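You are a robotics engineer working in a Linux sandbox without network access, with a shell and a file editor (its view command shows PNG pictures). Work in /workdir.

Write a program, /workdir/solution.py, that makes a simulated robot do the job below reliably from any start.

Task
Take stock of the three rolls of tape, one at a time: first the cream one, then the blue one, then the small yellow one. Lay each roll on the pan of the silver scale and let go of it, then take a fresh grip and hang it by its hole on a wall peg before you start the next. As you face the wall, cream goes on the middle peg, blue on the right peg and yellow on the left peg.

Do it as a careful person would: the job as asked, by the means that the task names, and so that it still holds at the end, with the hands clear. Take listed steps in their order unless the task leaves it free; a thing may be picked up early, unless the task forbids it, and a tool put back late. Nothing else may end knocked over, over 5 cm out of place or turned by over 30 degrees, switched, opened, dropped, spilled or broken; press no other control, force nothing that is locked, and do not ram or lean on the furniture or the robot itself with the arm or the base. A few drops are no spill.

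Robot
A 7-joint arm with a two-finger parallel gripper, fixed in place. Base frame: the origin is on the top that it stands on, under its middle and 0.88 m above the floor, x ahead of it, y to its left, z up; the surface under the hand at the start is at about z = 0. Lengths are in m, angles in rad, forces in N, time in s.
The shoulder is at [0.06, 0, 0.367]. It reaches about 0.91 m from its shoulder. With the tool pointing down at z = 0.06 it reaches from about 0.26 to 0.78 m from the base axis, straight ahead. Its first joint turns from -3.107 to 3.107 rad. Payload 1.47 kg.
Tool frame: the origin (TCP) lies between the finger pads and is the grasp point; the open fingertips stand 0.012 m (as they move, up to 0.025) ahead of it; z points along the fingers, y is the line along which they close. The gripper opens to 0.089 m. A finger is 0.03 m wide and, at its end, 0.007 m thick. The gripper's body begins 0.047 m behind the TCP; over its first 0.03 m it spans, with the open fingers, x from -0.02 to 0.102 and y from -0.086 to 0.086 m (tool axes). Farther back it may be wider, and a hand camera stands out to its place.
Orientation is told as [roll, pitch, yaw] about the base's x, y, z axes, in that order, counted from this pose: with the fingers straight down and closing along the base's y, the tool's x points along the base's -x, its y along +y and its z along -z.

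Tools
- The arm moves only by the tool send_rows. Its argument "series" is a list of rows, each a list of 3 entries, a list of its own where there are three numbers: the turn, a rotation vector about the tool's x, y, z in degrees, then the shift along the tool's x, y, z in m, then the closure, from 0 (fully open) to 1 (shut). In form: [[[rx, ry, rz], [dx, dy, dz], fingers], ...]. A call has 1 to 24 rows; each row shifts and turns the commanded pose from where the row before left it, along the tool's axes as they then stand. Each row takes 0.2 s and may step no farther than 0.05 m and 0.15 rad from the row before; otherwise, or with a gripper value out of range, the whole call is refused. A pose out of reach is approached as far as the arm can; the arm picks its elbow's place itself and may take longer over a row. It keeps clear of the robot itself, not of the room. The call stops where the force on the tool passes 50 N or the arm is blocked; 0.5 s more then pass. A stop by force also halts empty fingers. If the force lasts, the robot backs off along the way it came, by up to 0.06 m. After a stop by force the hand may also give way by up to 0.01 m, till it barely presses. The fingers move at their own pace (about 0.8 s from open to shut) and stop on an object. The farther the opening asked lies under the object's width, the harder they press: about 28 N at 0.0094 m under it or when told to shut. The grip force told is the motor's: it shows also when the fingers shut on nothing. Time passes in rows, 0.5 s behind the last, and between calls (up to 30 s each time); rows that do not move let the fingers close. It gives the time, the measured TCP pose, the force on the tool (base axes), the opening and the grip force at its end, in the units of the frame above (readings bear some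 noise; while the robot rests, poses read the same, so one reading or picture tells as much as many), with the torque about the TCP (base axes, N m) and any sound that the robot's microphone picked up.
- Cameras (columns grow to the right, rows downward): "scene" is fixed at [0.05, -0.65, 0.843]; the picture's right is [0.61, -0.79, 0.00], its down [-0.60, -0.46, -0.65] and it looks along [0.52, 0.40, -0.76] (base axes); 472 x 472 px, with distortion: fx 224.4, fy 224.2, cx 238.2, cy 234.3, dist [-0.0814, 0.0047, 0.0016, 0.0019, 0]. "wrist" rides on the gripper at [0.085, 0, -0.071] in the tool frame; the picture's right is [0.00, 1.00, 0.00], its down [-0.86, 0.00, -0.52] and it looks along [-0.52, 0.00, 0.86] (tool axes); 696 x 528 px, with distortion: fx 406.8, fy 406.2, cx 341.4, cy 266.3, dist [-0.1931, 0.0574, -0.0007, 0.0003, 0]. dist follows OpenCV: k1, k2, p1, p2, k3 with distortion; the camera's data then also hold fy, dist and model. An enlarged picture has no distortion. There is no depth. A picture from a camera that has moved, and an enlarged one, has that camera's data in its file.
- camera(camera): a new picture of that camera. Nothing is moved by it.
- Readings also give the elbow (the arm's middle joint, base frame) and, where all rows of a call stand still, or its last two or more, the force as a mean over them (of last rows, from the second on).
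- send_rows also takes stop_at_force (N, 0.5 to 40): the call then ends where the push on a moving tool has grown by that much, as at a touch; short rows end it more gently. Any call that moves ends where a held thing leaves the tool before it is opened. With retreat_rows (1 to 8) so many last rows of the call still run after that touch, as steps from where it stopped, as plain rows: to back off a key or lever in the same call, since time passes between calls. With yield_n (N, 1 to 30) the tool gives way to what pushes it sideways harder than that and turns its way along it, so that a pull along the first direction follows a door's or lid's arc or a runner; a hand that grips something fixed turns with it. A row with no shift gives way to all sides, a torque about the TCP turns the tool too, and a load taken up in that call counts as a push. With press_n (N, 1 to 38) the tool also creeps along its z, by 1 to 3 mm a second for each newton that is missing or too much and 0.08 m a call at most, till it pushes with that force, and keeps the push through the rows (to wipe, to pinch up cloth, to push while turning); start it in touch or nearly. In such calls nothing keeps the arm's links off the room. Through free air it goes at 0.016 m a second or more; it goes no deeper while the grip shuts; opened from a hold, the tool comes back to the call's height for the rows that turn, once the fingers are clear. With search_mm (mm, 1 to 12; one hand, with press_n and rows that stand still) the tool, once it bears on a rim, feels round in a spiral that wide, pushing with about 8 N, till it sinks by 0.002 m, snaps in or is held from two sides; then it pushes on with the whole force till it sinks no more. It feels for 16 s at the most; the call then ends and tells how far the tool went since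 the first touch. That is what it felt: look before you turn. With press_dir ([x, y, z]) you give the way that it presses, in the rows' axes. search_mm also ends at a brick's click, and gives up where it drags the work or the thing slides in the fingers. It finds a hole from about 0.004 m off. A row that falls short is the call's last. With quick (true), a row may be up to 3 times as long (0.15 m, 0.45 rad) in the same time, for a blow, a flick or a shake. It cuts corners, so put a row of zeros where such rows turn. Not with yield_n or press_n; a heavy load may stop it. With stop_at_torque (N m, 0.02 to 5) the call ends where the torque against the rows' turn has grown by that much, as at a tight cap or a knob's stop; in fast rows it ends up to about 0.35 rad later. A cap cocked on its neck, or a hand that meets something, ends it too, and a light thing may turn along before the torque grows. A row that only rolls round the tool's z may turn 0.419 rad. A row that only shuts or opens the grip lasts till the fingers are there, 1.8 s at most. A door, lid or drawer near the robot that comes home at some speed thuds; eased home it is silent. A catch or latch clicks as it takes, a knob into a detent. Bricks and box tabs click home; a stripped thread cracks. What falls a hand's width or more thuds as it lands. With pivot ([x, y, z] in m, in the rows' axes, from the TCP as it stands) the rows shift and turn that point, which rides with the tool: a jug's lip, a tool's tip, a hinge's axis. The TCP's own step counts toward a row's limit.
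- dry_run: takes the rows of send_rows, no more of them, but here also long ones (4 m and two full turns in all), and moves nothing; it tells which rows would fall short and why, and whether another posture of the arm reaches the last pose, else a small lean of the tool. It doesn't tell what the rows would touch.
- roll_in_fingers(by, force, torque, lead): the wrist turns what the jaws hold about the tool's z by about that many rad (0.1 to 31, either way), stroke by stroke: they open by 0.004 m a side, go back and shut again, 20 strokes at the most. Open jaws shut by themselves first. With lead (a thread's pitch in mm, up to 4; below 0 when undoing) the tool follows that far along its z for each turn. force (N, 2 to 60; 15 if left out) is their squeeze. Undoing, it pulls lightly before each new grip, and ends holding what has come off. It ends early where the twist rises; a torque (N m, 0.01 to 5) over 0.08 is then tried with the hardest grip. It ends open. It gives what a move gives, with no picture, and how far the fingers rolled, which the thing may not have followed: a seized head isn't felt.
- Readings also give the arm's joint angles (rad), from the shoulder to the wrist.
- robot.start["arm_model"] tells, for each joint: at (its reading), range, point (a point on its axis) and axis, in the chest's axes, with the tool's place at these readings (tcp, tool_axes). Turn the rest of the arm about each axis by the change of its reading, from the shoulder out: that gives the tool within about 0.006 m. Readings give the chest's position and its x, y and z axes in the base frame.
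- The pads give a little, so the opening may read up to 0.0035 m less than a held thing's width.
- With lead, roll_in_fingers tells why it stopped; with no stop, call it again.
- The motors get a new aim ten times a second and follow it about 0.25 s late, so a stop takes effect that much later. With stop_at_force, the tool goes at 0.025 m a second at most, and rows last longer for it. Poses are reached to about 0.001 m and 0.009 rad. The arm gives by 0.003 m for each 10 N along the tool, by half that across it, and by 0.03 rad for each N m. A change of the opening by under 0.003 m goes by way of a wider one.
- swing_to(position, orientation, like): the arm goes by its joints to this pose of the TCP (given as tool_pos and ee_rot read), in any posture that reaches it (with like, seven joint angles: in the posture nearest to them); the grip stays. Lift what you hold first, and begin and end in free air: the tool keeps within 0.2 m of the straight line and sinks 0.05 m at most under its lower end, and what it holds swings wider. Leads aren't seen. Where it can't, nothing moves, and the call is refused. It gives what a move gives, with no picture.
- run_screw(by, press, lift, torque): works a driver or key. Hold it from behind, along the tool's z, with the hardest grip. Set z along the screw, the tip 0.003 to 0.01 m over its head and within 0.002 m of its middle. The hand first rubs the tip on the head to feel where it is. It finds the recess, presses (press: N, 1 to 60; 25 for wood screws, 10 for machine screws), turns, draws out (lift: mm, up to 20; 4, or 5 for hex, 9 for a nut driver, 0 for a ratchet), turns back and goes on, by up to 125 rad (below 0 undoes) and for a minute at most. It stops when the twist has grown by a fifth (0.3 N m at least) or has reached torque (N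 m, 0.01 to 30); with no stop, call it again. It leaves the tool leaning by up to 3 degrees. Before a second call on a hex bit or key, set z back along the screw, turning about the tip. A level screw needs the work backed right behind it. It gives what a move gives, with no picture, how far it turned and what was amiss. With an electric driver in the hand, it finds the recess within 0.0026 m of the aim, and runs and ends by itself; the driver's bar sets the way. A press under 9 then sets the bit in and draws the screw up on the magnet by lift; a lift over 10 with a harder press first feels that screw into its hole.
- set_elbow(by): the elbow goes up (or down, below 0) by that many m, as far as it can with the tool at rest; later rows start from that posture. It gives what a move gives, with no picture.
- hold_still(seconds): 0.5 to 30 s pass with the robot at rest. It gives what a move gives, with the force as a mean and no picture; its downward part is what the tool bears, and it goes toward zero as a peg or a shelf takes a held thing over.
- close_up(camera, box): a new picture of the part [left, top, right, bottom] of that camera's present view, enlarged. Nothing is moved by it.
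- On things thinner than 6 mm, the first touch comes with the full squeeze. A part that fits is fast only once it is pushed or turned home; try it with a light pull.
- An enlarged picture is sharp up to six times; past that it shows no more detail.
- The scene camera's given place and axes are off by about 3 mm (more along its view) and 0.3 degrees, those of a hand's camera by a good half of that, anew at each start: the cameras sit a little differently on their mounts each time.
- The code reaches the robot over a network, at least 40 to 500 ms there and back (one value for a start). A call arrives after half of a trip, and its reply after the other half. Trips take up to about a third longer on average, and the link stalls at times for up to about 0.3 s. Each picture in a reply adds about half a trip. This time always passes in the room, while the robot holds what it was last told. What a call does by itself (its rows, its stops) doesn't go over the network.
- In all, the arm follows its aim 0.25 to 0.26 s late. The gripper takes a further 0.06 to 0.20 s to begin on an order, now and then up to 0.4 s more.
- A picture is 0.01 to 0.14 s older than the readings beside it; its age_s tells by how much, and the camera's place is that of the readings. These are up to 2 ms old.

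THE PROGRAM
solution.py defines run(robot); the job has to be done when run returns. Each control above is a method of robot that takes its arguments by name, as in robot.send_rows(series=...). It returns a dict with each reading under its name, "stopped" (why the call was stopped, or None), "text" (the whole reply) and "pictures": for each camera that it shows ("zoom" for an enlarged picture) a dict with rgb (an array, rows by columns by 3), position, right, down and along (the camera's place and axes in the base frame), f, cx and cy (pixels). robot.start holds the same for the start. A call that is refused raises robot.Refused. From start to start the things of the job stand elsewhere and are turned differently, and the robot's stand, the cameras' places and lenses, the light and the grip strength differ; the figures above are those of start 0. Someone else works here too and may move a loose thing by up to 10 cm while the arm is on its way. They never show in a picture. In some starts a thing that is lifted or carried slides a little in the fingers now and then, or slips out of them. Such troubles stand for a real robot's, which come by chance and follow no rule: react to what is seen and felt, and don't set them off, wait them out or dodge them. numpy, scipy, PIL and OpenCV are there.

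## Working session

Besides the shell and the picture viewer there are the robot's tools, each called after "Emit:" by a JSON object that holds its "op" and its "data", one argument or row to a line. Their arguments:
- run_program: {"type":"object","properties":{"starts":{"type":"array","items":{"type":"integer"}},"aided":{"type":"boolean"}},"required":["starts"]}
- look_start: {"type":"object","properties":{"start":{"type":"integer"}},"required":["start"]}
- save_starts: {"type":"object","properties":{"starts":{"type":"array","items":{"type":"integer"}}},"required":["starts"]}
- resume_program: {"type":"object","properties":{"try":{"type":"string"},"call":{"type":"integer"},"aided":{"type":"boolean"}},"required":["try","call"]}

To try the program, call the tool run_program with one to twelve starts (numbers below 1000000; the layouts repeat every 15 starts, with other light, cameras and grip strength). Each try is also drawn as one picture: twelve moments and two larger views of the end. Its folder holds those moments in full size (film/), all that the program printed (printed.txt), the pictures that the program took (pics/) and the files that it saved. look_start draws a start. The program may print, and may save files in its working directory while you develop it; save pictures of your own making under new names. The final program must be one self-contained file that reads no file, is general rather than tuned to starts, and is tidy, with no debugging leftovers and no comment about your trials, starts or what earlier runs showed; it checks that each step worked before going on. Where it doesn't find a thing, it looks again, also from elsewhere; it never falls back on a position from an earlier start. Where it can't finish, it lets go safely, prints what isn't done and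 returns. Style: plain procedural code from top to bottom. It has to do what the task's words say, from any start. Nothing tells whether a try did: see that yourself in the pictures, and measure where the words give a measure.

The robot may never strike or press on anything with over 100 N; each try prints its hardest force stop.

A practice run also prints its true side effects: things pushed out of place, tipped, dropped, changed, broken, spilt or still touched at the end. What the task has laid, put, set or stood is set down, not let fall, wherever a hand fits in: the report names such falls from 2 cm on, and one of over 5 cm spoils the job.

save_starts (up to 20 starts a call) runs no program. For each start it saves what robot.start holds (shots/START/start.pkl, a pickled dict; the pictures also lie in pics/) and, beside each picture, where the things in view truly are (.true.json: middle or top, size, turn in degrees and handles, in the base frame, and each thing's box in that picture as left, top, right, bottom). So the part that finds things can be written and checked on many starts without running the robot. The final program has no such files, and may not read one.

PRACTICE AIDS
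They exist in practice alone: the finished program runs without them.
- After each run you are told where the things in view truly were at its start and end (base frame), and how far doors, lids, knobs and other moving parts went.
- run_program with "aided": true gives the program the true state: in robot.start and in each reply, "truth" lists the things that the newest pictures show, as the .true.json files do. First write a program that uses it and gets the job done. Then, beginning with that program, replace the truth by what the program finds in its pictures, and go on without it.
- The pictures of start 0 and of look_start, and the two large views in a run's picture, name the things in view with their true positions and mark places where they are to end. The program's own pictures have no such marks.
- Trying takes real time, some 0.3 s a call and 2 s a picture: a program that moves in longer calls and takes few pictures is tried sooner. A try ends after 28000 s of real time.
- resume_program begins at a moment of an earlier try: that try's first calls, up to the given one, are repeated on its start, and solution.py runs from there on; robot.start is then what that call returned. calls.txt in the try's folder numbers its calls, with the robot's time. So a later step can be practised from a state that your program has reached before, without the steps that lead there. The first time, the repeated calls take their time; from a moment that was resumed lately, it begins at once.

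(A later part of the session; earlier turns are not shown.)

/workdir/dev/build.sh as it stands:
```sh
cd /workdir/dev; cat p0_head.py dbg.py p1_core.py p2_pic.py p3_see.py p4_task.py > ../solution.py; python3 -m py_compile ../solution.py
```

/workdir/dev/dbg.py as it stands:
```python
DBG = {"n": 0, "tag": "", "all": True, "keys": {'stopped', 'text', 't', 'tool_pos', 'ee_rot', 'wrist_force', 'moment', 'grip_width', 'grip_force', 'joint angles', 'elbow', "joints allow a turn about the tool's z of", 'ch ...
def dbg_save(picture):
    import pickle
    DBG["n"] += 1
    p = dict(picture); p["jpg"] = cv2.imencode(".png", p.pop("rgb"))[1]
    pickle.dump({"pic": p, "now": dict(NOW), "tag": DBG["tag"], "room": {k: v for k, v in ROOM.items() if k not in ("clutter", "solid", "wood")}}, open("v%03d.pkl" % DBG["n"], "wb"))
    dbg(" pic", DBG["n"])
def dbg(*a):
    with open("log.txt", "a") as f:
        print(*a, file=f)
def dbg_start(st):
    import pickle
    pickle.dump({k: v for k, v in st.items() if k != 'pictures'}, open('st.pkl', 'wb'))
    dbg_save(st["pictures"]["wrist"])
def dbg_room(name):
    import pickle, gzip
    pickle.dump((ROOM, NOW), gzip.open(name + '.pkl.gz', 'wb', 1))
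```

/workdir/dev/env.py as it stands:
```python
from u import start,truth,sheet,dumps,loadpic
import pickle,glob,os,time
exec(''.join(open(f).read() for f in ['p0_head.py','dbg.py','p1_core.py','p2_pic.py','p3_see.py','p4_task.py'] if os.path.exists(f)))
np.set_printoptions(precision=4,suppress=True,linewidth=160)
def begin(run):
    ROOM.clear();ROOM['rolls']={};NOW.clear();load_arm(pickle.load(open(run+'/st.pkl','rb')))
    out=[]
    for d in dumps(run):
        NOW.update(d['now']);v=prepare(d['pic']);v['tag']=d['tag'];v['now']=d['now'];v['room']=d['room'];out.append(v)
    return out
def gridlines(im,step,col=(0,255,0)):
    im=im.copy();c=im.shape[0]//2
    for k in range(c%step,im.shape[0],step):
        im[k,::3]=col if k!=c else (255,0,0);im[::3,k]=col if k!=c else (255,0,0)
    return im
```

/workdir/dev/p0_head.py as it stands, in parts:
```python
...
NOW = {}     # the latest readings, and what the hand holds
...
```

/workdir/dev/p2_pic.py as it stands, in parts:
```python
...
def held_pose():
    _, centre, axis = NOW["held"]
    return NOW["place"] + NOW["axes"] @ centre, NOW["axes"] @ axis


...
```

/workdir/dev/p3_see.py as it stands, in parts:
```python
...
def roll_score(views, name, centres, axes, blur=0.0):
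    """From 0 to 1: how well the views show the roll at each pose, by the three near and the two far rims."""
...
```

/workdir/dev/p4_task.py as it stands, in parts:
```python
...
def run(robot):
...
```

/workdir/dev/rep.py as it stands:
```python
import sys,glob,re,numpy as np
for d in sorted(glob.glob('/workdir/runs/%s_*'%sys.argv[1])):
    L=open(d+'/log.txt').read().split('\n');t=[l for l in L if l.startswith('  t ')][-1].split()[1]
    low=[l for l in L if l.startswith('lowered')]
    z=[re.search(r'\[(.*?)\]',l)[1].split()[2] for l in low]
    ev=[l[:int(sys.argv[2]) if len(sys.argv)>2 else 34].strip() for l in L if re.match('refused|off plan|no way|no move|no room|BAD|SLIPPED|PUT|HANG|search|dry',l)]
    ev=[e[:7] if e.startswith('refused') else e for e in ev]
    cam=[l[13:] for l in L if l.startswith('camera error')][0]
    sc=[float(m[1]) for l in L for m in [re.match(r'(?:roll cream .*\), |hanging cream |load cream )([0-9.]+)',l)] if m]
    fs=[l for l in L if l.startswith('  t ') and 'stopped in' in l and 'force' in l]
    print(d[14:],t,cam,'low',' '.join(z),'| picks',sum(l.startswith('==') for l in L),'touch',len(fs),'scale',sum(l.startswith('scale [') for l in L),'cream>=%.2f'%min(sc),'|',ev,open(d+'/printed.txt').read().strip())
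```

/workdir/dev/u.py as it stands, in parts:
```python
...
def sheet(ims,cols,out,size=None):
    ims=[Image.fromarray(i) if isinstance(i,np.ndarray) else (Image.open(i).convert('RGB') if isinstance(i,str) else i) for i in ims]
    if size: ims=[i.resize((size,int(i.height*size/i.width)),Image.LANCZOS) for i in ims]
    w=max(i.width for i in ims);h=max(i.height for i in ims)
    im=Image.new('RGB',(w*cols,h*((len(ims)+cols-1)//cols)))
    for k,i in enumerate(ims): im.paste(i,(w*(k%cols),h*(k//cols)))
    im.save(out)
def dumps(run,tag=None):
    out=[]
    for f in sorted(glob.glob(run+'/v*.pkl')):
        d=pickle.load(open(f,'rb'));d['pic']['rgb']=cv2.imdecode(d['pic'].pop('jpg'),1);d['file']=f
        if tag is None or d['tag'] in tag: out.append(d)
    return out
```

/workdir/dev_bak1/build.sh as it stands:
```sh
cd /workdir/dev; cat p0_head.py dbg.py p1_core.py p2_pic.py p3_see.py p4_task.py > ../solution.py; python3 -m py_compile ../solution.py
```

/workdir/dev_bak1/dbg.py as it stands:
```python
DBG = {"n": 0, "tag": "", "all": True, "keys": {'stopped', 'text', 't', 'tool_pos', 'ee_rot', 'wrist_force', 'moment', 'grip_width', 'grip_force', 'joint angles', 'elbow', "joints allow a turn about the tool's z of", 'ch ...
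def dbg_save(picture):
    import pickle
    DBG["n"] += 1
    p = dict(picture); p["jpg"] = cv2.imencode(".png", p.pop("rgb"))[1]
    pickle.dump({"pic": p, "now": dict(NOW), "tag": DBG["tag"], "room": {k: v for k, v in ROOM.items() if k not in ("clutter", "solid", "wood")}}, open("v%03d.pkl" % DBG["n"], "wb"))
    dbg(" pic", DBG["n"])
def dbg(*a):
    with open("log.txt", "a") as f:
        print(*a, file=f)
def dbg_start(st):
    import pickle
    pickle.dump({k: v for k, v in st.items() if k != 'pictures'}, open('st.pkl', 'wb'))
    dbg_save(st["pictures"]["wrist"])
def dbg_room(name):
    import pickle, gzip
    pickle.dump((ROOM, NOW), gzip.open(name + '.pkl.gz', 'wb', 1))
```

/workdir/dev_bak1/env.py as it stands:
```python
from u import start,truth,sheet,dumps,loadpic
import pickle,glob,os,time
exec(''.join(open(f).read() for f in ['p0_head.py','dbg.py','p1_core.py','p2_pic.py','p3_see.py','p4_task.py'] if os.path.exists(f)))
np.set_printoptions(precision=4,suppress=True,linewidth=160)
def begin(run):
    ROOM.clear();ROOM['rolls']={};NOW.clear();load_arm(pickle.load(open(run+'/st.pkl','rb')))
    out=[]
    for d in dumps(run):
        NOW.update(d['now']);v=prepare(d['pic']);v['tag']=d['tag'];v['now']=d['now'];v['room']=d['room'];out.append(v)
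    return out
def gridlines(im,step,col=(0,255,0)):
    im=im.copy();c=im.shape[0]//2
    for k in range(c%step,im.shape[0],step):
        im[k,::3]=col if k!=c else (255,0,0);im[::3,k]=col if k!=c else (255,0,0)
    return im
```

```bash
cd /workdir/dev; cat > t20.py <<'E'
from env import *
from multiprocessing import Pool
def job(run):
    V=begin(run);out=[]
    for i,v in enumerate(V):
        R=dict(v['room']['rolls']) if i>3 else dict(V[4]['room']['rolls'])
        NOW.update(v['now'])
        if NOW['held']: R[NOW['held'][0]]=held_pose()
        if 'yellow' in R:
            c,a=R['yellow']
            s=float(roll_score([v],'cream',c[None],a[None])[0])
            if s>0.3: out.append((run[8:],i+1,round(s,2),c.round(3),bool(NOW['held']),round(np.linalg.norm(c-v['position']),2)))
    return out
runs=sorted(glob.glob('../runs/011_*')+glob.glob('../runs/012_*'))
for d in sum(Pool(2).map(job,runs),[]): print(d)
E
python3 t20.py; cat v1.py
```

```text
('011_start14', 1, 0.32, array([ 0.603, -0.021,  0.01 ]), False, np.float64(0.84))
('011_start17', 1, 0.41, array([ 0.602, -0.22 ,  0.01 ]), False, np.float64(1.01))
('011_start17', 3, 0.35, array([ 0.602, -0.22 ,  0.01 ]), False, np.float64(0.8))
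('011_start17', 30, 0.42, array([ 0.599, -0.218,  0.01 ]), False, np.float64(0.9))
('011_start18', 22, 0.31, array([0.571, 0.049, 0.01 ]), False, np.float64(0.76))
('011_start18', 25, 0.33, array([0.568, 0.045, 0.01 ]), False, np.float64(0.75))
('011_start19', 23, 0.31, array([0.338, 0.277, 0.01 ]), False, np.float64(0.63))
('011_start5', 1, 0.33, array([0.23 , 0.249, 0.01 ]), False, np.float64(0.65))
('011_start5', 2, 0.35, array([0.23 , 0.249, 0.01 ]), False, np.float64(0.66))
('011_start5', 3, 0.32, array([0.23 , 0.249, 0.01 ]), False, np.float64(0.61))
('012_start17', 1, 0.38, array([ 0.605, -0.218,  0.01 ]), False, np.float64(1.02))
('012_start17', 3, 0.31, array([ 0.605, -0.218,  0.01 ]), False, np.float64(0.8))
('012_start23', 1, 0.31, array([0.658, 0.016, 0.01 ]), False, np.float64(0.87))
('012_start24', 4, 0.3, array([ 0.586, -0.087,  0.01 ]), False, np.float64(0.71))
('012_start26', 31, 0.36, array([ 0.487, -0.053,  0.01 ]), True, np.float64(0.4))
('012_start27', 1, 0.32, array([ 0.521, -0.108,  0.01 ]), False, np.float64(0.91))
import sys
from env import *
def draw(v,name,c,a,col):
    im=v['im'];s=ROLLS[name]
    f=c+a*np.sign(a@(v['position']-c))*s['thick']/2
    for r in (s['outer'],s['hole']):
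        cv2.polylines(im,[np.round(project(v,circle(f,a,r,48))*16).astype(np.int32)],True,col,1,cv2.LINE_AA,4)
if __name__=='__main__':
  ims=[]
  for spec in sys.argv[1:]:
    run,ns=spec.split(':');V=begin('../runs/'+run)
    for n in ns.split(','):
        v=V[int(n)-1];v['im']=v['rgb'].copy()
        if v['now']['held']:
            name,c,a=v['now']['held'];draw(v,name,v['now']['place']+v['now']['axes']@c,v['now']['axes']@a,(255,0,0))
        cv2.putText(v['im'],run+' '+n,(5,20),0,.7,(255,0,255),2);ims.append(v['im'])
  sheet(ims,3,'/tmp/a.png',size=520)
```

```bash
cd /workdir/dev; sh build.sh; grep -c INJECT ../solution.py
```

```text
0
```

Emit:
{"op": "run_program", "data": {
  "starts": [100,101,102,103,104,105,106,107,108,109,110,111]
}}

```text
start 100: the program ran to its end; ended at 348 s after 230 calls; force stops 0; side effects: none; picture: runs/015_start100/film.png
truly, at the start (base frame, m): masking tape middle [0.342, -0.108, 0.013], turned -57.0 degrees; parts scale pan top [0.46, -0.233, 0.018], turned 45.0 degrees; middle wall peg top [0.693, 0.056, 0.443], turned -45.0 degrees; masking tape middle [0.568, -0.46, 0.013], turned 8.0 degrees; right wall peg top [0.834, -0.085, 0.443], turned -45.0 degrees; insulating tape middle [0.183, -0.18, 0.01], turned -84.0 degrees; left wall peg top [0.552, 0.198, 0.443], turned -45.0 degrees
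truly, at the end (base frame, m): masking tape middle [0.683, 0.046, 0.406], turned -46.0 degrees; parts scale pan top [0.46, -0.233, 0.018], turned 45.0 degrees; middle wall peg top [0.693, 0.056, 0.443], turned -45.0 degrees; masking tape middle [0.825, -0.094, 0.405], turned -45.0 degrees; right wall peg top [0.834, -0.085, 0.443], turned -45.0 degrees; insulating tape middle [0.55, 0.197, 0.426], turned 171.0 degrees
truly, parts that move: right side bench drawer slides from 0 (shut) to 465 (open) mm: 0 at the start, 0 to 0 on the way, 0 at the end; parts scale tare button slides from 0 (shut) to 2 (open) mm: -0 at the start, -0 to -0 on the way, -0 at the end

start 101: the program ran to its end; ended at 462 s after 282 calls; force stops 0; side effects: none; picture: runs/015_start101/film.png
truly, at the start (base frame, m): masking tape middle [0.453, -0.194, 0.013], turned 171.0 degrees; parts scale pan top [0.248, -0.193, 0.018], turned -90.0 degrees; middle wall peg top [0.2, -0.53, 0.443], turned 180.0 degrees; masking tape middle [0.014, -0.21, 0.013], turned 35.0 degrees; right wall peg top [0.0, -0.53, 0.443], turned 180.0 degrees; insulating tape middle [0.485, -0.051, 0.01], turned -128.0 degrees; left wall peg top [0.4, -0.53, 0.443], turned 180.0 degrees
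truly, at the end (base frame, m): masking tape middle [0.2, -0.532, 0.405], turned -17.0 degrees; parts scale pan top [0.248, -0.193, 0.018], turned -90.0 degrees; middle wall peg top [0.2, -0.53, 0.443], turned 180.0 degrees; masking tape middle [0.0, -0.529, 0.405], turned -12.0 degrees; right wall peg top [0.0, -0.53, 0.443], turned 180.0 degrees; insulating tape middle [0.4, -0.516, 0.426], turned 0.0 degrees; left wall peg top [0.4, -0.53, 0.443], turned 180.0 degrees
truly, parts that move: right side bench drawer slides from 0 (shut) to 465 (open) mm: 0 at the start, 0 to 0 on the way, 0 at the end; parts scale tare button slides from 0 (shut) to 2 (open) mm: -0 at the start, -0 to -0 on the way, -0 at the end; spray bottle trigger turns from 0 (shut) to 20 (open) degrees: -0 at the start, -0 to -0 on the way, -0 at the end

start 102: the program ran to its end; ended at 344 s after 207 calls; force stops 0; side effects: none; picture: runs/015_start102/film.png
truly, at the start (base frame, m): masking tape middle [0.46, -0.252, 0.013], turned -90.0 degrees; parts scale pan top [0.298, -0.212, 0.018], turned -90.0 degrees; middle wall peg top [0.25, -0.53, 0.443], turned 180.0 degrees; masking tape middle [0.135, -0.488, 0.013], turned 102.0 degrees; right wall peg top [0.05, -0.53, 0.443], turned 180.0 degrees; insulating tape middle [0.521, -0.104, 0.01], turned 37.0 degrees; left wall peg top [0.45, -0.53, 0.443], turned 180.0 degrees
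truly, at the end (base frame, m): masking tape middle [0.25, -0.529, 0.406], turned -179.0 degrees; parts scale pan top [0.298, -0.212, 0.018], turned -90.0 degrees; middle wall peg top [0.25, -0.53, 0.443], turned 180.0 degrees; masking tape middle [0.05, -0.527, 0.405], turned 167.0 degrees; right wall peg top [0.05, -0.53, 0.443], turned 180.0 degrees; insulating tape middle [0.451, -0.518, 0.426], turned 179.0 degrees; left wall peg top [0.45, -0.53, 0.443], turned 180.0 degrees; red reject bin middle [0.38, -0.467, 0.05], turned 180.0 degrees
truly, parts that move: right side bench drawer slides from 0 (shut) to 465 (open) mm: 0 at the start, 0 to 0 on the way, 0 at the end; parts scale tare button slides from 0 (shut) to 2 (open) mm: -0 at the start, -0 to -0 on the way, -0 at the end; spray bottle trigger turns from 0 (shut) to 20 (open) degrees: -0 at the start, -0 to -0 on the way, -0 at the end

start 103: the program ran to its end; ended at 332 s after 207 calls; force stops 0; side effects: masking tape on the floor; picture: runs/015_start103/film.png
truly, at the start (base frame, m): masking tape middle [0.522, -0.015, 0.013], turned -96.0 degrees; parts scale pan top [0.298, 0.032, 0.018], turned -90.0 degrees; middle wall peg top [0.25, -0.53, 0.443], turned 180.0 degrees; masking tape middle [0.129, -0.181, 0.013], turned -20.0 degrees; right wall peg top [0.05, -0.53, 0.443], turned 180.0 degrees; insulating tape middle [0.694, 0.011, 0.01], turned 5.0 degrees; left wall peg top [0.45, -0.53, 0.443], turned 180.0 degrees
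truly, at the end (base frame, m): masking tape middle [0.249, -0.529, 0.406], turned 168.0 degrees; parts scale pan top [0.298, 0.032, 0.018], turned -90.0 degrees; middle wall peg top [0.25, -0.53, 0.443], turned 180.0 degrees; masking tape middle [0.29, 0.131, -0.867], turned -46.0 degrees; right wall peg top [0.05, -0.53, 0.443], turned 180.0 degrees; insulating tape middle [0.694, 0.011, 0.01], turned 5.0 degrees; left wall peg top [0.45, -0.53, 0.443], turned 180.0 degrees
truly, parts that move: right side bench drawer slides from 0 (shut) to 465 (open) mm: 0 at the start, 0 to 0 on the way, 0 at the end; parts scale tare button slides from 0 (shut) to 2 (open) mm: -0 at the start, -0 to -0 on the way, -0 at the end
Not done: the blue roll was not found. Not begun: yellow.

start 104: the program ran to its end; ended at 334 s after 215 calls; force stops 0; side effects: none; picture: runs/015_start104/film.png
truly, at the start (base frame, m): masking tape middle [0.475, -0.04, 0.013], turned 175.0 degrees; parts scale pan top [0.298, -0.043, 0.018], turned -90.0 degrees; middle wall peg top [0.25, -0.53, 0.443], turned 180.0 degrees; masking tape middle [0.073, -0.295, 0.013], turned 146.0 degrees; right wall peg top [0.05, -0.53, 0.443], turned 180.0 degrees; insulating tape middle [0.604, -0.017, 0.01], turned -2.0 degrees; left wall peg top [0.45, -0.53, 0.443], turned 180.0 degrees
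truly, at the end (base frame, m): masking tape middle [0.25, -0.513, 0.406], turned -2.0 degrees; parts scale pan top [0.298, -0.043, 0.018], turned -90.0 degrees; middle wall peg top [0.25, -0.53, 0.443], turned 180.0 degrees; masking tape middle [0.05, -0.514, 0.405], turned -106.0 degrees; right wall peg top [0.05, -0.53, 0.443], turned 180.0 degrees; insulating tape middle [0.45, -0.527, 0.426], turned -11.0 degrees; left wall peg top [0.45, -0.53, 0.443], turned 180.0 degrees
truly, parts that move: right side bench drawer slides from 0 (shut) to 465 (open) mm: 0 at the start, 0 to 0 on the way, 0 at the end; parts scale tare button slides from 0 (shut) to 2 (open) mm: -0 at the start, -0 to -0 on the way, -0 at the end

start 105: the program ran to its end; ended at 326 s after 201 calls; force stops 0; side effects: none; picture: runs/015_start105/film.png
truly, at the start (base frame, m): masking tape middle [0.188, -0.259, 0.013], turned 6.0 degrees; parts scale pan top [0.16, -0.443, 0.018], turned 0.0 degrees; middle wall peg top [0.53, -0.45, 0.443], turned -90.0 degrees; masking tape middle [0.128, -0.744, 0.013], turned -142.0 degrees; right wall peg top [0.53, -0.65, 0.443], turned -90.0 degrees; insulating tape middle [0.019, -0.202, 0.01], turned 47.0 degrees; left wall peg top [0.53, -0.25, 0.443], turned -90.0 degrees
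truly, at the end (base frame, m): masking tape middle [0.513, -0.449, 0.405], turned -90.0 degrees; parts scale pan top [0.16, -0.443, 0.018], turned 0.0 degrees; middle wall peg top [0.53, -0.45, 0.443], turned -90.0 degrees; masking tape middle [0.51, -0.65, 0.406], turned 89.0 degrees; right wall peg top [0.53, -0.65, 0.443], turned -90.0 degrees; insulating tape middle [0.529, -0.25, 0.426], turned -6.0 degrees; left wall peg top [0.53, -0.25, 0.443], turned -90.0 degrees
truly, parts that move: spray bottle trigger turns from 0 (shut) to 20 (open) degrees: -0 at the start, -0 to -0 on the way, -0 at the end; parts scale tare button slides from 0 (shut) to 2 (open) mm: -0 at the start, -0 to -0 on the way, -0 at the end

start 106: the program ran to its end; ended at 50 s after 35 calls; force stops 0; side effects: none; picture: runs/015_start106/film.png
truly, at the start (base frame, m): masking tape middle [0.216, 0.076, 0.013], turned 136.0 degrees; parts scale pan top [0.453, 0.16, 0.018], turned 90.0 degrees; middle wall peg top [0.45, 0.53, 0.443], turned 0.0 degrees; masking tape middle [0.697, 0.171, 0.013], turned 162.0 degrees; right wall peg top [0.65, 0.53, 0.443], turned 0.0 degrees; insulating tape middle [0.189, 0.206, 0.01], turned -98.0 degrees; left wall peg top [0.25, 0.53, 0.443], turned 0.0 degrees
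truly, at the end (base frame, m): masking tape middle [0.216, 0.076, 0.013], turned 136.0 degrees; parts scale pan top [0.453, 0.16, 0.018], turned 90.0 degrees; middle wall peg top [0.45, 0.53, 0.443], turned 0.0 degrees; masking tape middle [0.697, 0.171, 0.013], turned 162.0 degrees; right wall peg top [0.65, 0.53, 0.443], turned 0.0 degrees; insulating tape middle [0.189, 0.206, 0.01], turned -98.0 degrees; left wall peg top [0.25, 0.53, 0.443], turned 0.0 degrees
Not done: no roll is weighed or hung, as the wall, the scale or the pegs were not found.

start 107: the program ran to its end; ended at 50 s after 32 calls; force stops 0; side effects: none; picture: runs/015_start107/film.png
truly, at the start (base frame, m): masking tape middle [0.448, -0.23, 0.013], turned 171.0 degrees; parts scale pan top [0.248, -0.213, 0.018], turned -90.0 degrees; middle wall peg top [0.2, -0.53, 0.443], turned 180.0 degrees; masking tape middle [0.104, -0.443, 0.013], turned 36.0 degrees; right wall peg top [0.0, -0.53, 0.443], turned 180.0 degrees; insulating tape middle [0.6, -0.217, 0.01], turned 53.0 degrees; left wall peg top [0.4, -0.53, 0.443], turned 180.0 degrees
truly, at the end (base frame, m): masking tape middle [0.448, -0.23, 0.013], turned 171.0 degrees; parts scale pan top [0.248, -0.213, 0.018], turned -90.0 degrees; middle wall peg top [0.2, -0.53, 0.443], turned 180.0 degrees; masking tape middle [0.104, -0.443, 0.013], turned 36.0 degrees; right wall peg top [0.0, -0.53, 0.443], turned 180.0 degrees; insulating tape middle [0.6, -0.217, 0.01], turned 53.0 degrees; left wall peg top [0.4, -0.53, 0.443], turned 180.0 degrees
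Not done: no roll is weighed or hung, as the wall, the scale or the pegs were not found.

start 108: the program ran to its end; ended at 410 s after 244 calls; force stops 0; side effects: none; picture: runs/015_start108/film.png
truly, at the start (base frame, m): masking tape middle [0.516, -0.081, 0.013], turned -155.0 degrees; parts scale pan top [0.298, -0.086, 0.018], turned -90.0 degrees; middle wall peg top [0.25, -0.53, 0.443], turned -180.0 degrees; masking tape middle [0.057, -0.26, 0.013], turned -95.0 degrees; right wall peg top [0.05, -0.53, 0.443], turned -180.0 degrees; insulating tape middle [0.57, 0.049, 0.01], turned 170.0 degrees; left wall peg top [0.45, -0.53, 0.443], turned -180.0 degrees
truly, at the end (base frame, m): masking tape middle [0.25, -0.53, 0.405], turned -11.0 degrees; parts scale pan top [0.298, -0.086, 0.018], turned -90.0 degrees; middle wall peg top [0.25, -0.53, 0.443], turned -180.0 degrees; masking tape middle [0.05, -0.516, 0.406], turned 0.0 degrees; right wall peg top [0.05, -0.53, 0.443], turned -180.0 degrees; insulating tape middle [0.45, -0.516, 0.426], turned 2.0 degrees; left wall peg top [0.45, -0.53, 0.443], turned -180.0 degrees; red reject bin middle [0.38, -0.341, 0.05], turned -180.0 degrees
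truly, parts that move: spray bottle trigger turns from 0 (shut) to 20 (open) degrees: -0 at the start, -0 to -0 on the way, -0 at the end; right side bench drawer slides from 0 (shut) to 465 (open) mm: 0 at the start, 0 to 0 on the way, 0 at the end; parts scale tare button slides from 0 (shut) to 2 (open) mm: -0 at the start, -0 to -0 on the way, -0 at the end

start 109: the program ran to its end; ended at 353 s after 230 calls; force stops 0; side effects: none; picture: runs/015_start109/film.png
truly, at the start (base frame, m): masking tape middle [0.415, 0.132, 0.013], turned -45.0 degrees; parts scale pan top [0.272, 0.046, 0.018], turned -45.0 degrees; middle wall peg top [0.552, -0.198, 0.443], turned -135.0 degrees; masking tape middle [0.144, -0.205, 0.013], turned 3.0 degrees; right wall peg top [0.41, -0.339, 0.443], turned -135.0 degrees; insulating tape middle [0.345, 0.31, 0.01], turned 140.0 degrees; left wall peg top [0.693, -0.056, 0.443], turned -135.0 degrees
truly, at the end (base frame, m): masking tape middle [0.552, -0.198, 0.405], turned -154.0 degrees; parts scale pan top [0.272, 0.046, 0.018], turned -45.0 degrees; middle wall peg top [0.552, -0.198, 0.443], turned -135.0 degrees; masking tape middle [0.4, -0.329, 0.405], turned 33.0 degrees; right wall peg top [0.41, -0.339, 0.443], turned -135.0 degrees; insulating tape middle [0.684, -0.047, 0.427], turned -135.0 degrees; left wall peg top [0.693, -0.056, 0.443], turned -135.0 degrees
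truly, parts that move: parts scale tare button slides from 0 (shut) to 2 (open) mm: -0 at the start, -0 to -0 on the way, -0 at the end; spray bottle trigger turns from 0 (shut) to 20 (open) degrees: -0 at the start, -0 to -0 on the way, -0 at the end

start 110: the program ran to its end; ended at 335 s after 232 calls; force stops 0; side effects: none; picture: runs/015_start110/film.png
truly, at the start (base frame, m): masking tape middle [0.379, 0.2, 0.013], turned 90.0 degrees; parts scale pan top [0.541, 0.16, 0.018], turned 90.0 degrees; middle wall peg top [0.45, 0.53, 0.443], turned 0.0 degrees; masking tape middle [0.686, 0.36, 0.013], turned 161.0 degrees; right wall peg top [0.65, 0.53, 0.443], turned 0.0 degrees; insulating tape middle [0.231, 0.248, 0.01], turned 86.0 degrees; left wall peg top [0.25, 0.53, 0.443], turned 0.0 degrees
truly, at the end (base frame, m): masking tape middle [0.45, 0.528, 0.405], turned 140.0 degrees; parts scale pan top [0.541, 0.16, 0.018], turned 90.0 degrees; middle wall peg top [0.45, 0.53, 0.443], turned 0.0 degrees; masking tape middle [0.65, 0.514, 0.406], turned 175.0 degrees; right wall peg top [0.65, 0.53, 0.443], turned 0.0 degrees; insulating tape middle [0.25, 0.516, 0.427], turned -3.0 degrees; red reject bin middle [0.459, 0.415, 0.05], turned 0.0 degrees; green pass bin middle [0.259, 0.415, 0.05], turned 0.0 degrees
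truly, parts that move: right side bench drawer slides from 0 (shut) to 465 (open) mm: 0 at the start, 0 to 0 on the way, 0 at the end; parts scale tare button slides from 0 (shut) to 2 (open) mm: -0 at the start, -0 to -0 on the way, -0 at the end

start 111: the program ran to its end; ended at 287 s after 199 calls; force stops 0; side effects: none; picture: runs/015_start111/film.png
truly, at the start (base frame, m): masking tape middle [0.391, -0.2, 0.013], turned -90.0 degrees; parts scale pan top [0.229, -0.16, 0.018], turned -90.0 degrees; middle wall peg top [0.25, -0.53, 0.443], turned 180.0 degrees; masking tape middle [0.028, -0.363, 0.013], turned -75.0 degrees; right wall peg top [0.05, -0.53, 0.443], turned 180.0 degrees; insulating tape middle [0.618, -0.217, 0.01], turned -79.0 degrees; left wall peg top [0.45, -0.53, 0.443], turned 180.0 degrees
truly, at the end (base frame, m): masking tape middle [0.25, -0.524, 0.406], turned 168.0 degrees; parts scale pan top [0.229, -0.16, 0.018], turned -90.0 degrees; middle wall peg top [0.25, -0.53, 0.443], turned 180.0 degrees; masking tape middle [0.05, -0.526, 0.405], turned 178.0 degrees; right wall peg top [0.05, -0.53, 0.443], turned 180.0 degrees; insulating tape middle [0.451, -0.514, 0.426], turned -165.0 degrees; left wall peg top [0.45, -0.53, 0.443], turned 180.0 degrees
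truly, parts that move: right side bench drawer slides from 0 (shut) to 465 (open) mm: 0 at the start, 0 to 0 on the way, 0 at the end; parts scale tare button slides from 0 (shut) to 2 (open) mm: -0 at the start, -0 to -0 on the way, -0 at the end; spray bottle trigger turns from 0 (shut) to 20 (open) degrees: -0 at the start, -0 to -0 on the way, -0 at the end
```

```bash
cd /workdir; python3 dev/rep.py 015; for s in 106 107; do echo == $s; grep -v '^  t ' runs/015_start$s/log.txt | cut -c1-200; done
```

```text
015_start100 347.4 [-1.2 -1.7  1.4] 0.4 low 1.5 1.6 1. 2.3 0.7 5. | picks 6 touch 6 scale 5 cream>=0.54 | ['no way', 'no way', 'no way', 'no way', 'no way', 'no way', 'no way', 'no way'] 
015_start101 461.5 [-0.6  0.4  1.6] 0.54 low 0.8 3. 0.2 3.1 1.2 4.1 | picks 9 touch 6 scale 2 cream>=0.49 | ['BAD GRIP 0.0044', 'no way', 'no way', 'no way', 'SLIPPED blue [ 0.561 -0.237  0.297', 'search blue (array([-0.17300478, -', 'search blue (array([-0.32191786, -', 'search blue (array([ 0.74901709, -', 'SLIPPED blue [ 0.747 -0.285  0.103', 'refused'] 
015_start102 343.5 [1.3 0.7 1.5] 0.45 low 1.1 2.1 -0.7 3.1 1.7 5.3 | picks 6 touch 6 scale 1 cream>=0.50 | ['off plan [-1.23 -0.02  0.1   2.39', 'refused', 'off plan [-0.38 -0.39 -0.09  2.51'] 
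015_start103 331.3 [0.3 1.1 1.7] 0.55 low -0.3 1.2 -0.4 | picks 8 touch 3 scale 1 cream>=0.09 | ['SLIPPED cream [ 0.525 -0.016  0.10', 'BAD GRIP 0.0194', 'SLIPPED blue [ 0.131 -0.183  0.096', 'SLIPPED blue [0.303 0.034 0.122]', 'search blue (array([-0.11158638, -', 'search blue (array([-0.13847644, -', 'search blue (array([ 0.83456921, -', 'search blue (array([-0.25694441, -', 'search blue None'] Not done: the blue roll was not found. Not begun: yellow.
015_start104 333.6 [0.7 1.4 1. ] 0.54 low 0.5 3.8 -0.5 1.8 1.4 2.2 | picks 7 touch 6 scale 1 cream>=0.08 | [] 
015_start105 325.8 [ 3.3  2.4 -1.6] 0.47 low 0.5 -0.1 0.9 0.6 -0.3 2.6 | picks 6 touch 6 scale 2 cream>=0.55 | ['off plan [-1.12 -0.04  0.06  1.83'] 
015_start106 50.3 [0.2 2.3 3.6] 0.37 low  | picks 0 touch 0 scale 3 cream>=0.67 | ['no way'] Not done: no roll is weighed or hung, as the wall, the scale or the pegs were not found.
015_start107 49.4 [ 2.2  1.3 -1.2] 0.5 low  | picks 0 touch 0 scale 1 cream>=0.66 | [] Not done: no roll is weighed or hung, as the wall, the scale or the pegs were not found.
015_start108 409.2 [ 2.1  0.6 -2.3] 0.53 low 0. 1.6 -0.6 2.6 0.7 4.3 | picks 7 touch 6 scale 3 cream>=0.49 | ['BAD GRIP 0.0464'] 
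015_start109 352.6 [ 0.7  0.1 -1.4] 0.41 low 1.1 2.1 0.6 1.7 1.7 4. | picks 6 touch 6 scale 2 cream>=0.58 | ['off plan [ 0.35 -0.03  0.1   2.47'] 
015_start110 335.0 [-0.2  0.6  2.4] 0.54 low 4.4 2.7 3.6 1.8 0.4 3.5 | picks 8 touch 6 scale 2 cream>=0.51 | ['BAD GRIP 0.0049', 'SLIPPED yellow [0.23  0.245 0.101]'] 
015_start111 286.7 [ 0.4 -1.9  1.7] 0.55 low 1.4 2.7 1.4 2.2 0.6 2.7 | picks 6 touch 6 scale 1 cream>=0.51 | [] 
== 106
 pic 1
camera error [0.2 2.3 3.6] 0.37
 pic 2
 pic 3
 pic 4
scale [ 0.2449 -0.1927  0.018 ] -1.3 0.3 [np.float32(0.0014037719), np.float32(0.0016172305)]
roll cream (array([0.2151, 0.0761, 0.0125]), array([0., 0., 1.]), 0.67)
roll blue (array([0.6952, 0.1716, 0.0125]), array([0., 0., 1.]), 0.82)
roll yellow (array([0.1868, 0.2059, 0.0095]), array([0., 0., 1.]), 0.74)
 pic 5
no way
 pic 6
scale [ 0.2913 -0.217   0.018 ] 87.3 0.33 [np.float32(0.008792069), np.float32(0.0)]
 pic 7
scale [ 0.3152 -0.2175  0.018 ] 89.2 0.29 [np.float32(0.01031277), np.float32(0.0)]
== 107
 pic 1
camera error [ 2.2  1.3 -1.2] 0.5
 pic 2
 pic 3
 pic 4
scale [ 0.2298 -0.2123  0.018 ] -1.0 1.61 [np.float32(0.0051984675), np.float32(0.054084044)]
roll cream (array([ 0.4461, -0.231 ,  0.0125]), array([0., 0., 1.]), 0.66)
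roll blue (array([ 0.1025, -0.4424,  0.0125]), array([0., 0., 1.]), 0.83)
roll yellow (array([ 0.5975, -0.2187,  0.0095]), array([0., 0., 1.]), 0.75)
 pic 5
 pic 6
pegs [ 0.199  -0.0013  0.5522  0.214 ] [[0.008 0.04  0.033]]
 pic 7
pegs [ 0.3926 -0.0061  0.5711  0.2266] [[0.037 0.014 0.026]]
 pic 8
 pic 9
 pic 10
pegs [ 0.3926 -0.0112  0.569   0.2268] [[0.037 0.007 0.009]]
```

```bash
cd /workdir; awk '/== blue/{f=1} f' runs/015_start103/log.txt | cut -c1-220 | head -120
```

```text
== blue 
  t 179.1 [0.266, -0.3257, 0.2863] 0.0458 [0.3, -0.3, -0.6]  
  t 180.5 [0.2516, -0.2123, 0.2308] 0.0458 [-0.8, -0.5, -0.9]  
 pic 29
  t 182.4 [0.1541, -0.2507, 0.2315] 0.0458 [0.5, -0.1, -0.3]  
 pic 30
scale there? 0.99 1.00
flat 0.79 leaning 0.79 [-0.0003  0.0002 -0.0016] [0.02 0.01 1.  ]
roll blue (array([ 0.1278, -0.1828,  0.0125]), array([0., 0., 1.]), 0.79)
  t 184.6 [0.1541, -0.2504, 0.2318] 0.0458 [0.1, 0.2, 0.1]  ['mean force']
  t 186.9 [0.1707, -0.2275, 0.1854] 0.0458 [-0.1, 0.0, 0.3]  
  t 188.7 [0.1781, -0.208, 0.1422] 0.0458 [0.0, 0.0, -0.8]  
  t 190.4 [0.1732, -0.1912, 0.1032] 0.0458 [-0.2, 0.9, -0.4]  
move 0 of 92 cost 1.14 [-0.77, 0.12, -0.4, 2.7, 0.32, 0.85, 0.11] room 0.032
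 pic 31
roll blue (array([ 0.1298, -0.1823,  0.0125]), array([0., 0., 1.]), 0.81)
grip blue [ 0.175 -0.191  0.033] [0.003 0.045 0.022] [-0.5   0.   -0.87] shift [0.002  0.0005 0.    ]
  t 192.2 [0.1748, -0.1917, 0.1033] 0.0458 [-0.5, -0.2, -0.4]  
  t 195.8 [0.1764, -0.1903, 0.0352] 0.0458 [-0.1, 0.4, 0.4]  
  t 197.3 [0.1764, -0.1905, 0.0353] 0.0207 [0.1, 0.5, 0.7]  ['mean force']
 pic 32
load blue 0.83 1 shift [ 2.4 -2.4  1.3] axis [-0.496 -0.012 -0.869] [-0.5    0.    -0.866] 0.0207
  t 200.0 [0.1746, -0.1895, 0.1184] 0.0051 [0.6, -0.1, 0.2] stopped in row 6: the held thing left the tool; the commanded pose is now the measured one ['stopped in row 6']
SLIPPED blue [ 0.131 -0.183  0.096]
  t 201.4 [0.1747, -0.1897, 0.1184] 0.0451 [-0.1, 0.8, 0.2]  ['mean force']
== blue 
  t 203.3 [0.1839, -0.227, 0.1793] 0.0451 [0.5, -0.1, 0.4]  
  t 205.1 [0.1701, -0.258, 0.2461] 0.0451 [-1.3, 0.3, -0.1]  
 pic 33
  t 207.4 [0.0525, -0.2488, 0.2201] 0.0451 [-1.0, -0.1, 0.2]  
 pic 34
scale there? 1.11 1.21
flat 0.80 leaning 0.80 [ 0.0001 -0.      0.0006] [0.   0.01 1.  ]
roll blue (array([ 0.1332, -0.1787,  0.0125]), array([0., 0., 1.]), 0.8)
  t 209.9 [0.0529, -0.249, 0.2201] 0.0451 [0.4, 0.4, 0.3]  ['mean force']
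  t 212.5 [0.0708, -0.2285, 0.1563] 0.0451 [0.1, -0.1, 0.0]  
  t 214.5 [0.098, -0.2087, 0.1035] 0.0451 [-0.9, 0.2, -0.7]  
move 0 of 92 cost 1.18 [-1.12, 0.1, -0.16, 2.72, -0.14, 0.84, -0.12] room 0.038
 pic 35
roll blue (array([ 0.1309, -0.1804,  0.0125]), array([0., 0., 1.]), 0.81)
grip blue [ 0.096 -0.21   0.033] [ 0.003 -0.045  0.022] [-0.5   0.   -0.87] shift [-0.0022 -0.0016  0.    ]
  t 216.4 [0.0963, -0.2111, 0.1032] 0.0451 [-0.2, 0.3, -0.3]  
  t 220.0 [0.0948, -0.2098, 0.0319] 0.0451 [-0.2, 0.2, 0.2]  
  t 221.6 [0.0949, -0.2099, 0.032] 0.0216 [0.9, -0.6, 0.3]  ['mean force']
 pic 36
load blue 0.70 1 shift [-0.3  1.2 -1.1] axis [-0.481  0.015 -0.877] [-0.5    0.    -0.866] 0.0216
  t 224.3 [0.0972, -0.2105, 0.1237] 0.0216 [-0.2, -0.6, 0.1]  
  t 227.1 [0.2774, -0.1157, 0.1718] 0.0216 [0.1, 0.1, -1.3]  
  t 228.3 [0.3141, -0.013, 0.1208] 0.0216 [0.3, 0.2, 0.3]  
move 0 of 8 cost 0.57 [-0.4, 0.13, 0.42, 2.58, -0.2, 0.94, -0.04] room 0.053
 pic 37
load blue 0.67 1 shift [-0.5  0.8  1.6] axis [-0.474  0.009 -0.881] [-0.481  0.015 -0.877] 0.0216
scale there? 0.79 0.82
  t 230.2 [0.3153, -0.0116, 0.1221] 0.0216 [-0.3, 0.8, -0.9]  
  t 233.5 [0.3167, -0.0123, 0.0583] 0.0216 [-0.4, -0.6, -1.4]  
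  t 237.1 [0.3149, -0.0104, 0.0516] 0.0216 [0.1, -0.2, -0.8] stopped in row 14: the force on the tool changed by as much as was asked; the commanded pose now lies on the row's line, as far along as the tool got ['stopped
lowered [-0.6  1.1 -0.4] [ 0.1 -0.2 -0.8] stopped in row 14: the force on the tool
  t 238.2 [0.3149, -0.0104, 0.0513] 0.0448 [1.0, 0.4, -0.8]  ['mean force']
  t 240.4 [0.3146, -0.0119, 0.1424] 0.0448 [0.0, -0.6, 0.3]  
  t 243.2 [0.3147, -0.0119, 0.1421] 0.0448 [0.4, 0.8, 0.3]  ['mean force']
 pic 38
roll blue (array([0.3015, 0.0308, 0.0305]), array([0., 0., 1.]), 0.75)
scale there? 1.25 1.47
== blue weighed
  t 244.9 [0.3147, -0.0119, 0.1421] 0.0448 [0.5, 0.1, 1.1]  ['mean force']
  t 248.0 [0.3102, 0.0762, 0.1207] 0.0448 [0.2, 0.2, 0.0]  
move 0 of 96 cost 2.58 [-0.33, 0.19, 0.54, 2.54, 0.02, 0.96, 0.21] room 0.053
 pic 39
roll blue (array([0.3012, 0.0314, 0.0305]), array([0., 0., 1.]), 0.78)
grip blue [0.31  0.077 0.051] [0.003 0.045 0.022] [-0.5   0.   -0.87] shift [-0.0003  0.0006  0.    ]
  t 249.8 [0.309, 0.0758, 0.1211] 0.0448 [-0.2, 0.0, -0.6]  
  t 254.1 [0.3095, 0.077, 0.0505] 0.0448 [0.5, 0.3, 1.3]  
  t 255.5 [0.3095, 0.0769, 0.0511] 0.0217 [-0.4, -0.4, -0.9]  ['mean force']
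 pic 40
load blue 0.71 1 shift [ 1.9 -1.4 -1.8] axis [-0.486 -0.011 -0.874] [-0.5    0.    -0.866] 0.0217
  t 258.3 [0.3089, 0.0784, 0.1422] 0.0055 [0.0, -0.1, 0.7]  
SLIPPED blue [0.303 0.034 0.122]
  t 259.7 [0.3089, 0.0786, 0.142] 0.0445 [0.1, -0.6, -0.7]  ['mean force', 'heard']
== blue weighed
  t 261.8 [0.3662, 0.075, 0.2415] 0.0445 [-0.3, -0.8, 0.1]  
 pic 41
  t 264.1 [0.3341, 0.0818, 0.2314] 0.0445 [-1.1, -0.2, 0.8]  
  t 265.9 [0.304, 0.0858, 0.2217] 0.0445 [0.1, 0.3, -0.5]  
 pic 42
scale there? 1.26 1.37
roll blue None
  t 268.2 [0.3821, -0.0496, 0.3076] 0.0445 [0.6, 0.2, -0.5]  
  t 269.9 [0.3488, -0.2446, 0.3991] 0.0445 [0.2, 0.6, -0.6]  
 pic 43
  t 272.3 [0.2134, -0.3075, 0.4117] 0.0445 [-0.3, -0.7, -1.1]  
 pic 44
search blue (array([-0.11158638, -0.2087032 ,  0.0125    ]), array([0., 0., 1.]), np.float64(0.21766224338133283))
  t 274.6 [0.1287, -0.338, 0.3931] 0.0445 [-0.4, 0.0, 0.5]  
 pic 45
  t 276.5 [-0.0366, -0.3562, 0.4119] 0.0445 [-0.2, -0.5, 0.7]  
 pic 46
search blue (array([-0.13847644, -0.46494373,  0.0125    ]), array([0., 0., 1.]), np.float64(0.19500223741828818))
  t 280.2 [0.0983, -0.3935, 0.5472] 0.0445 [0.1, -0.5, -0.1]  
  t 282.0 [0.3503, -0.4203, 0.5043] 0.0445 [-0.4, -1.1, -0.2]  
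  t 283.8 [0.5955, -0.3049, 0.4089] 0.0445 [-0.6, -0.3, 0.1]  
 pic 47
  t 286.9 [0.5501, -0.306, 0.4087] 0.0445 [0.2, 0.6, 1.1]  
  t 288.7 [0.504, -0.3052, 0.4097] 0.0445 [-0.4, 0.4, 0.0]  
 pic 48
search blue (array([ 0.83456921, -0.43552443,  0.0125    ]), array([0., 0., 1.]), np.float64(0.15116380925589515))
  t 291.3 [0.1647, -0.2582, 0.4031] 0.0445 [0.4, -0.6, -0.5]  
 pic 49
  t 293.2 [0.0824, -0.2854, 0.4066] 0.0445 [-0.5, -1.0, 0.6]  
  t 294.5 [-0.0063, -0.2851, 0.4109] 0.0445 [-0.6, 0.3, 0.1]  
 pic 50
search blue (array([-0.25694441, -0.28827466,  0.0125    ]), array([0., 0., 1.]), np.float64(0.12922484621172753))
  t 297.8 [0.1698, -0.3248, 0.3988] 0.0445 [0.6, 0.0, -0.8]  
  t 299.2 [0.3636, -0.249, 0.3998] 0.0445 [0.0, -0.6, 0.2]  
  t 300.8 [0.4964, -0.0549, 0.4095] 0.0445 [0.4, -0.7, 1.2]  
 pic 51
  t 303.9 [0.4511, -0.055, 0.4088] 0.0445 [0.3, 0.9, 0.7]  
  t 305.8 [0.4044, -0.0544, 0.4093] 0.0445 [-0.4, 0.0, -0.3]  
 pic 52
search blue None
  t 308.5 [0.4012, -0.1354, 0.4331] 0.0445 [0.9, -0.6, -0.4]  
```

```bash
cd /workdir/dev; cat u.py; cat > show.py <<'E'
import sys
from env import *
ims=[]
for spec in sys.argv[1:]:
    run,ns=spec.split(':');D=dumps('../runs/'+run)
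    for n in ns.split(','):
        im=D[int(n)-1]['pic']['rgb'].copy();cv2.putText(im,run+' '+n,(5,20),0,.7,(255,0,255),2);ims.append(im)
sheet(ims,3,'/tmp/a.png',size=520)
E
python3 show.py 015_start106:1,2,3,4,5,6; cp /tmp/a.png /tmp/b.png; python3 show.py 015_start107:5,6,7,8,9,10
```

```text
import numpy as np, pickle, json, glob, cv2
from PIL import Image
def loadpic(path):
    path=path.replace('.png','').replace('.json','')
    d=json.load(open(path+'.json'))
    p={k:(np.array(v,float) if isinstance(v,list) else v) for k,v in d.items()}
    p['rgb']=np.array(Image.open(path+'.png').convert('RGB'))
    return p
def start(s): return pickle.load(open(f'/workdir/shots/{s}/start.pkl','rb'))
def truth(s):
    seen={}
    for c in ['scene','wrist']:
      for t in json.load(open(f'/workdir/shots/{s}/pics/000_{c}.true.json'))['things']:
        seen[(t['name'],tuple(t.get('centre',t.get('top'))))]=t
    return list(seen.values())
def KD(p):
    return np.array([[p['f'],0,p['cx']],[0,p.get('fy',p['f']),p['cy']],[0,0,1.]]),np.array(p.get('dist',np.zeros(5)),float)
def axes(p): return np.array([p['right'],p['down'],p['along']])
def proj(p,X):
    X=np.asarray(X,float).reshape(-1,3); c=(X-p['position'])@axes(p).T
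    K,D=KD(p)
    return cv2.projectPoints(c,np.zeros(3),np.zeros(3),K,D)[0].reshape(-1,2)
def rays(p,uv):
    K,D=KD(p)
    n=cv2.undistortPointsIter(np.asarray(uv,float).reshape(-1,1,2),K,D,None,None,(3,50,1e-9)).reshape(-1,2)
    return np.c_[n,np.ones(len(n))]@axes(p)
def onz(p,uv,z):
    d=rays(p,uv); return p['position']+d*((z-p['position'][2])/d[:,2])[:,None]
def ortho(p,z,x0,x1,y0,y1,res):
    xs=np.arange(x0,x1,res); ys=np.arange(y1,y0,-res)
    X,Y=np.meshgrid(xs,ys); uv=proj(p,np.c_[X.ravel(),Y.ravel(),np.full(X.size,z)]).astype(np.float32).reshape(*X.shape,2)
    return cv2.remap(p['rgb'],uv[...,0],uv[...,1],cv2.INTER_LINEAR)
def sheet(ims,cols,out,size=None):
    ims=[Image.fromarray(i) if isinstance(i,np.ndarray) else (Image.open(i).convert('RGB') if isinstance(i,str) else i) for i in ims]
    if size: ims=[i.resize((size,int(i.height*size/i.width)),Image.LANCZOS) for i in ims]
    w=max(i.width for i in ims);h=max(i.height for i in ims)
    im=Image.new('RGB',(w*cols,h*((len(ims)+cols-1)//cols)))
    for k,i in enumerate(ims): im.paste(i,(w*(k%cols),h*(k//cols)))
    im.save(out)
def dumps(run,tag=None):
    out=[]
    for f in sorted(glob.glob(run+'/v*.pkl')):
        d=pickle.load(open(f,'rb'));d['pic']['rgb']=cv2.imdecode(d['pic'].pop('jpg'),1);d['file']=f
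        if tag is None or d['tag'] in tag: out.append(d)
    return out
```

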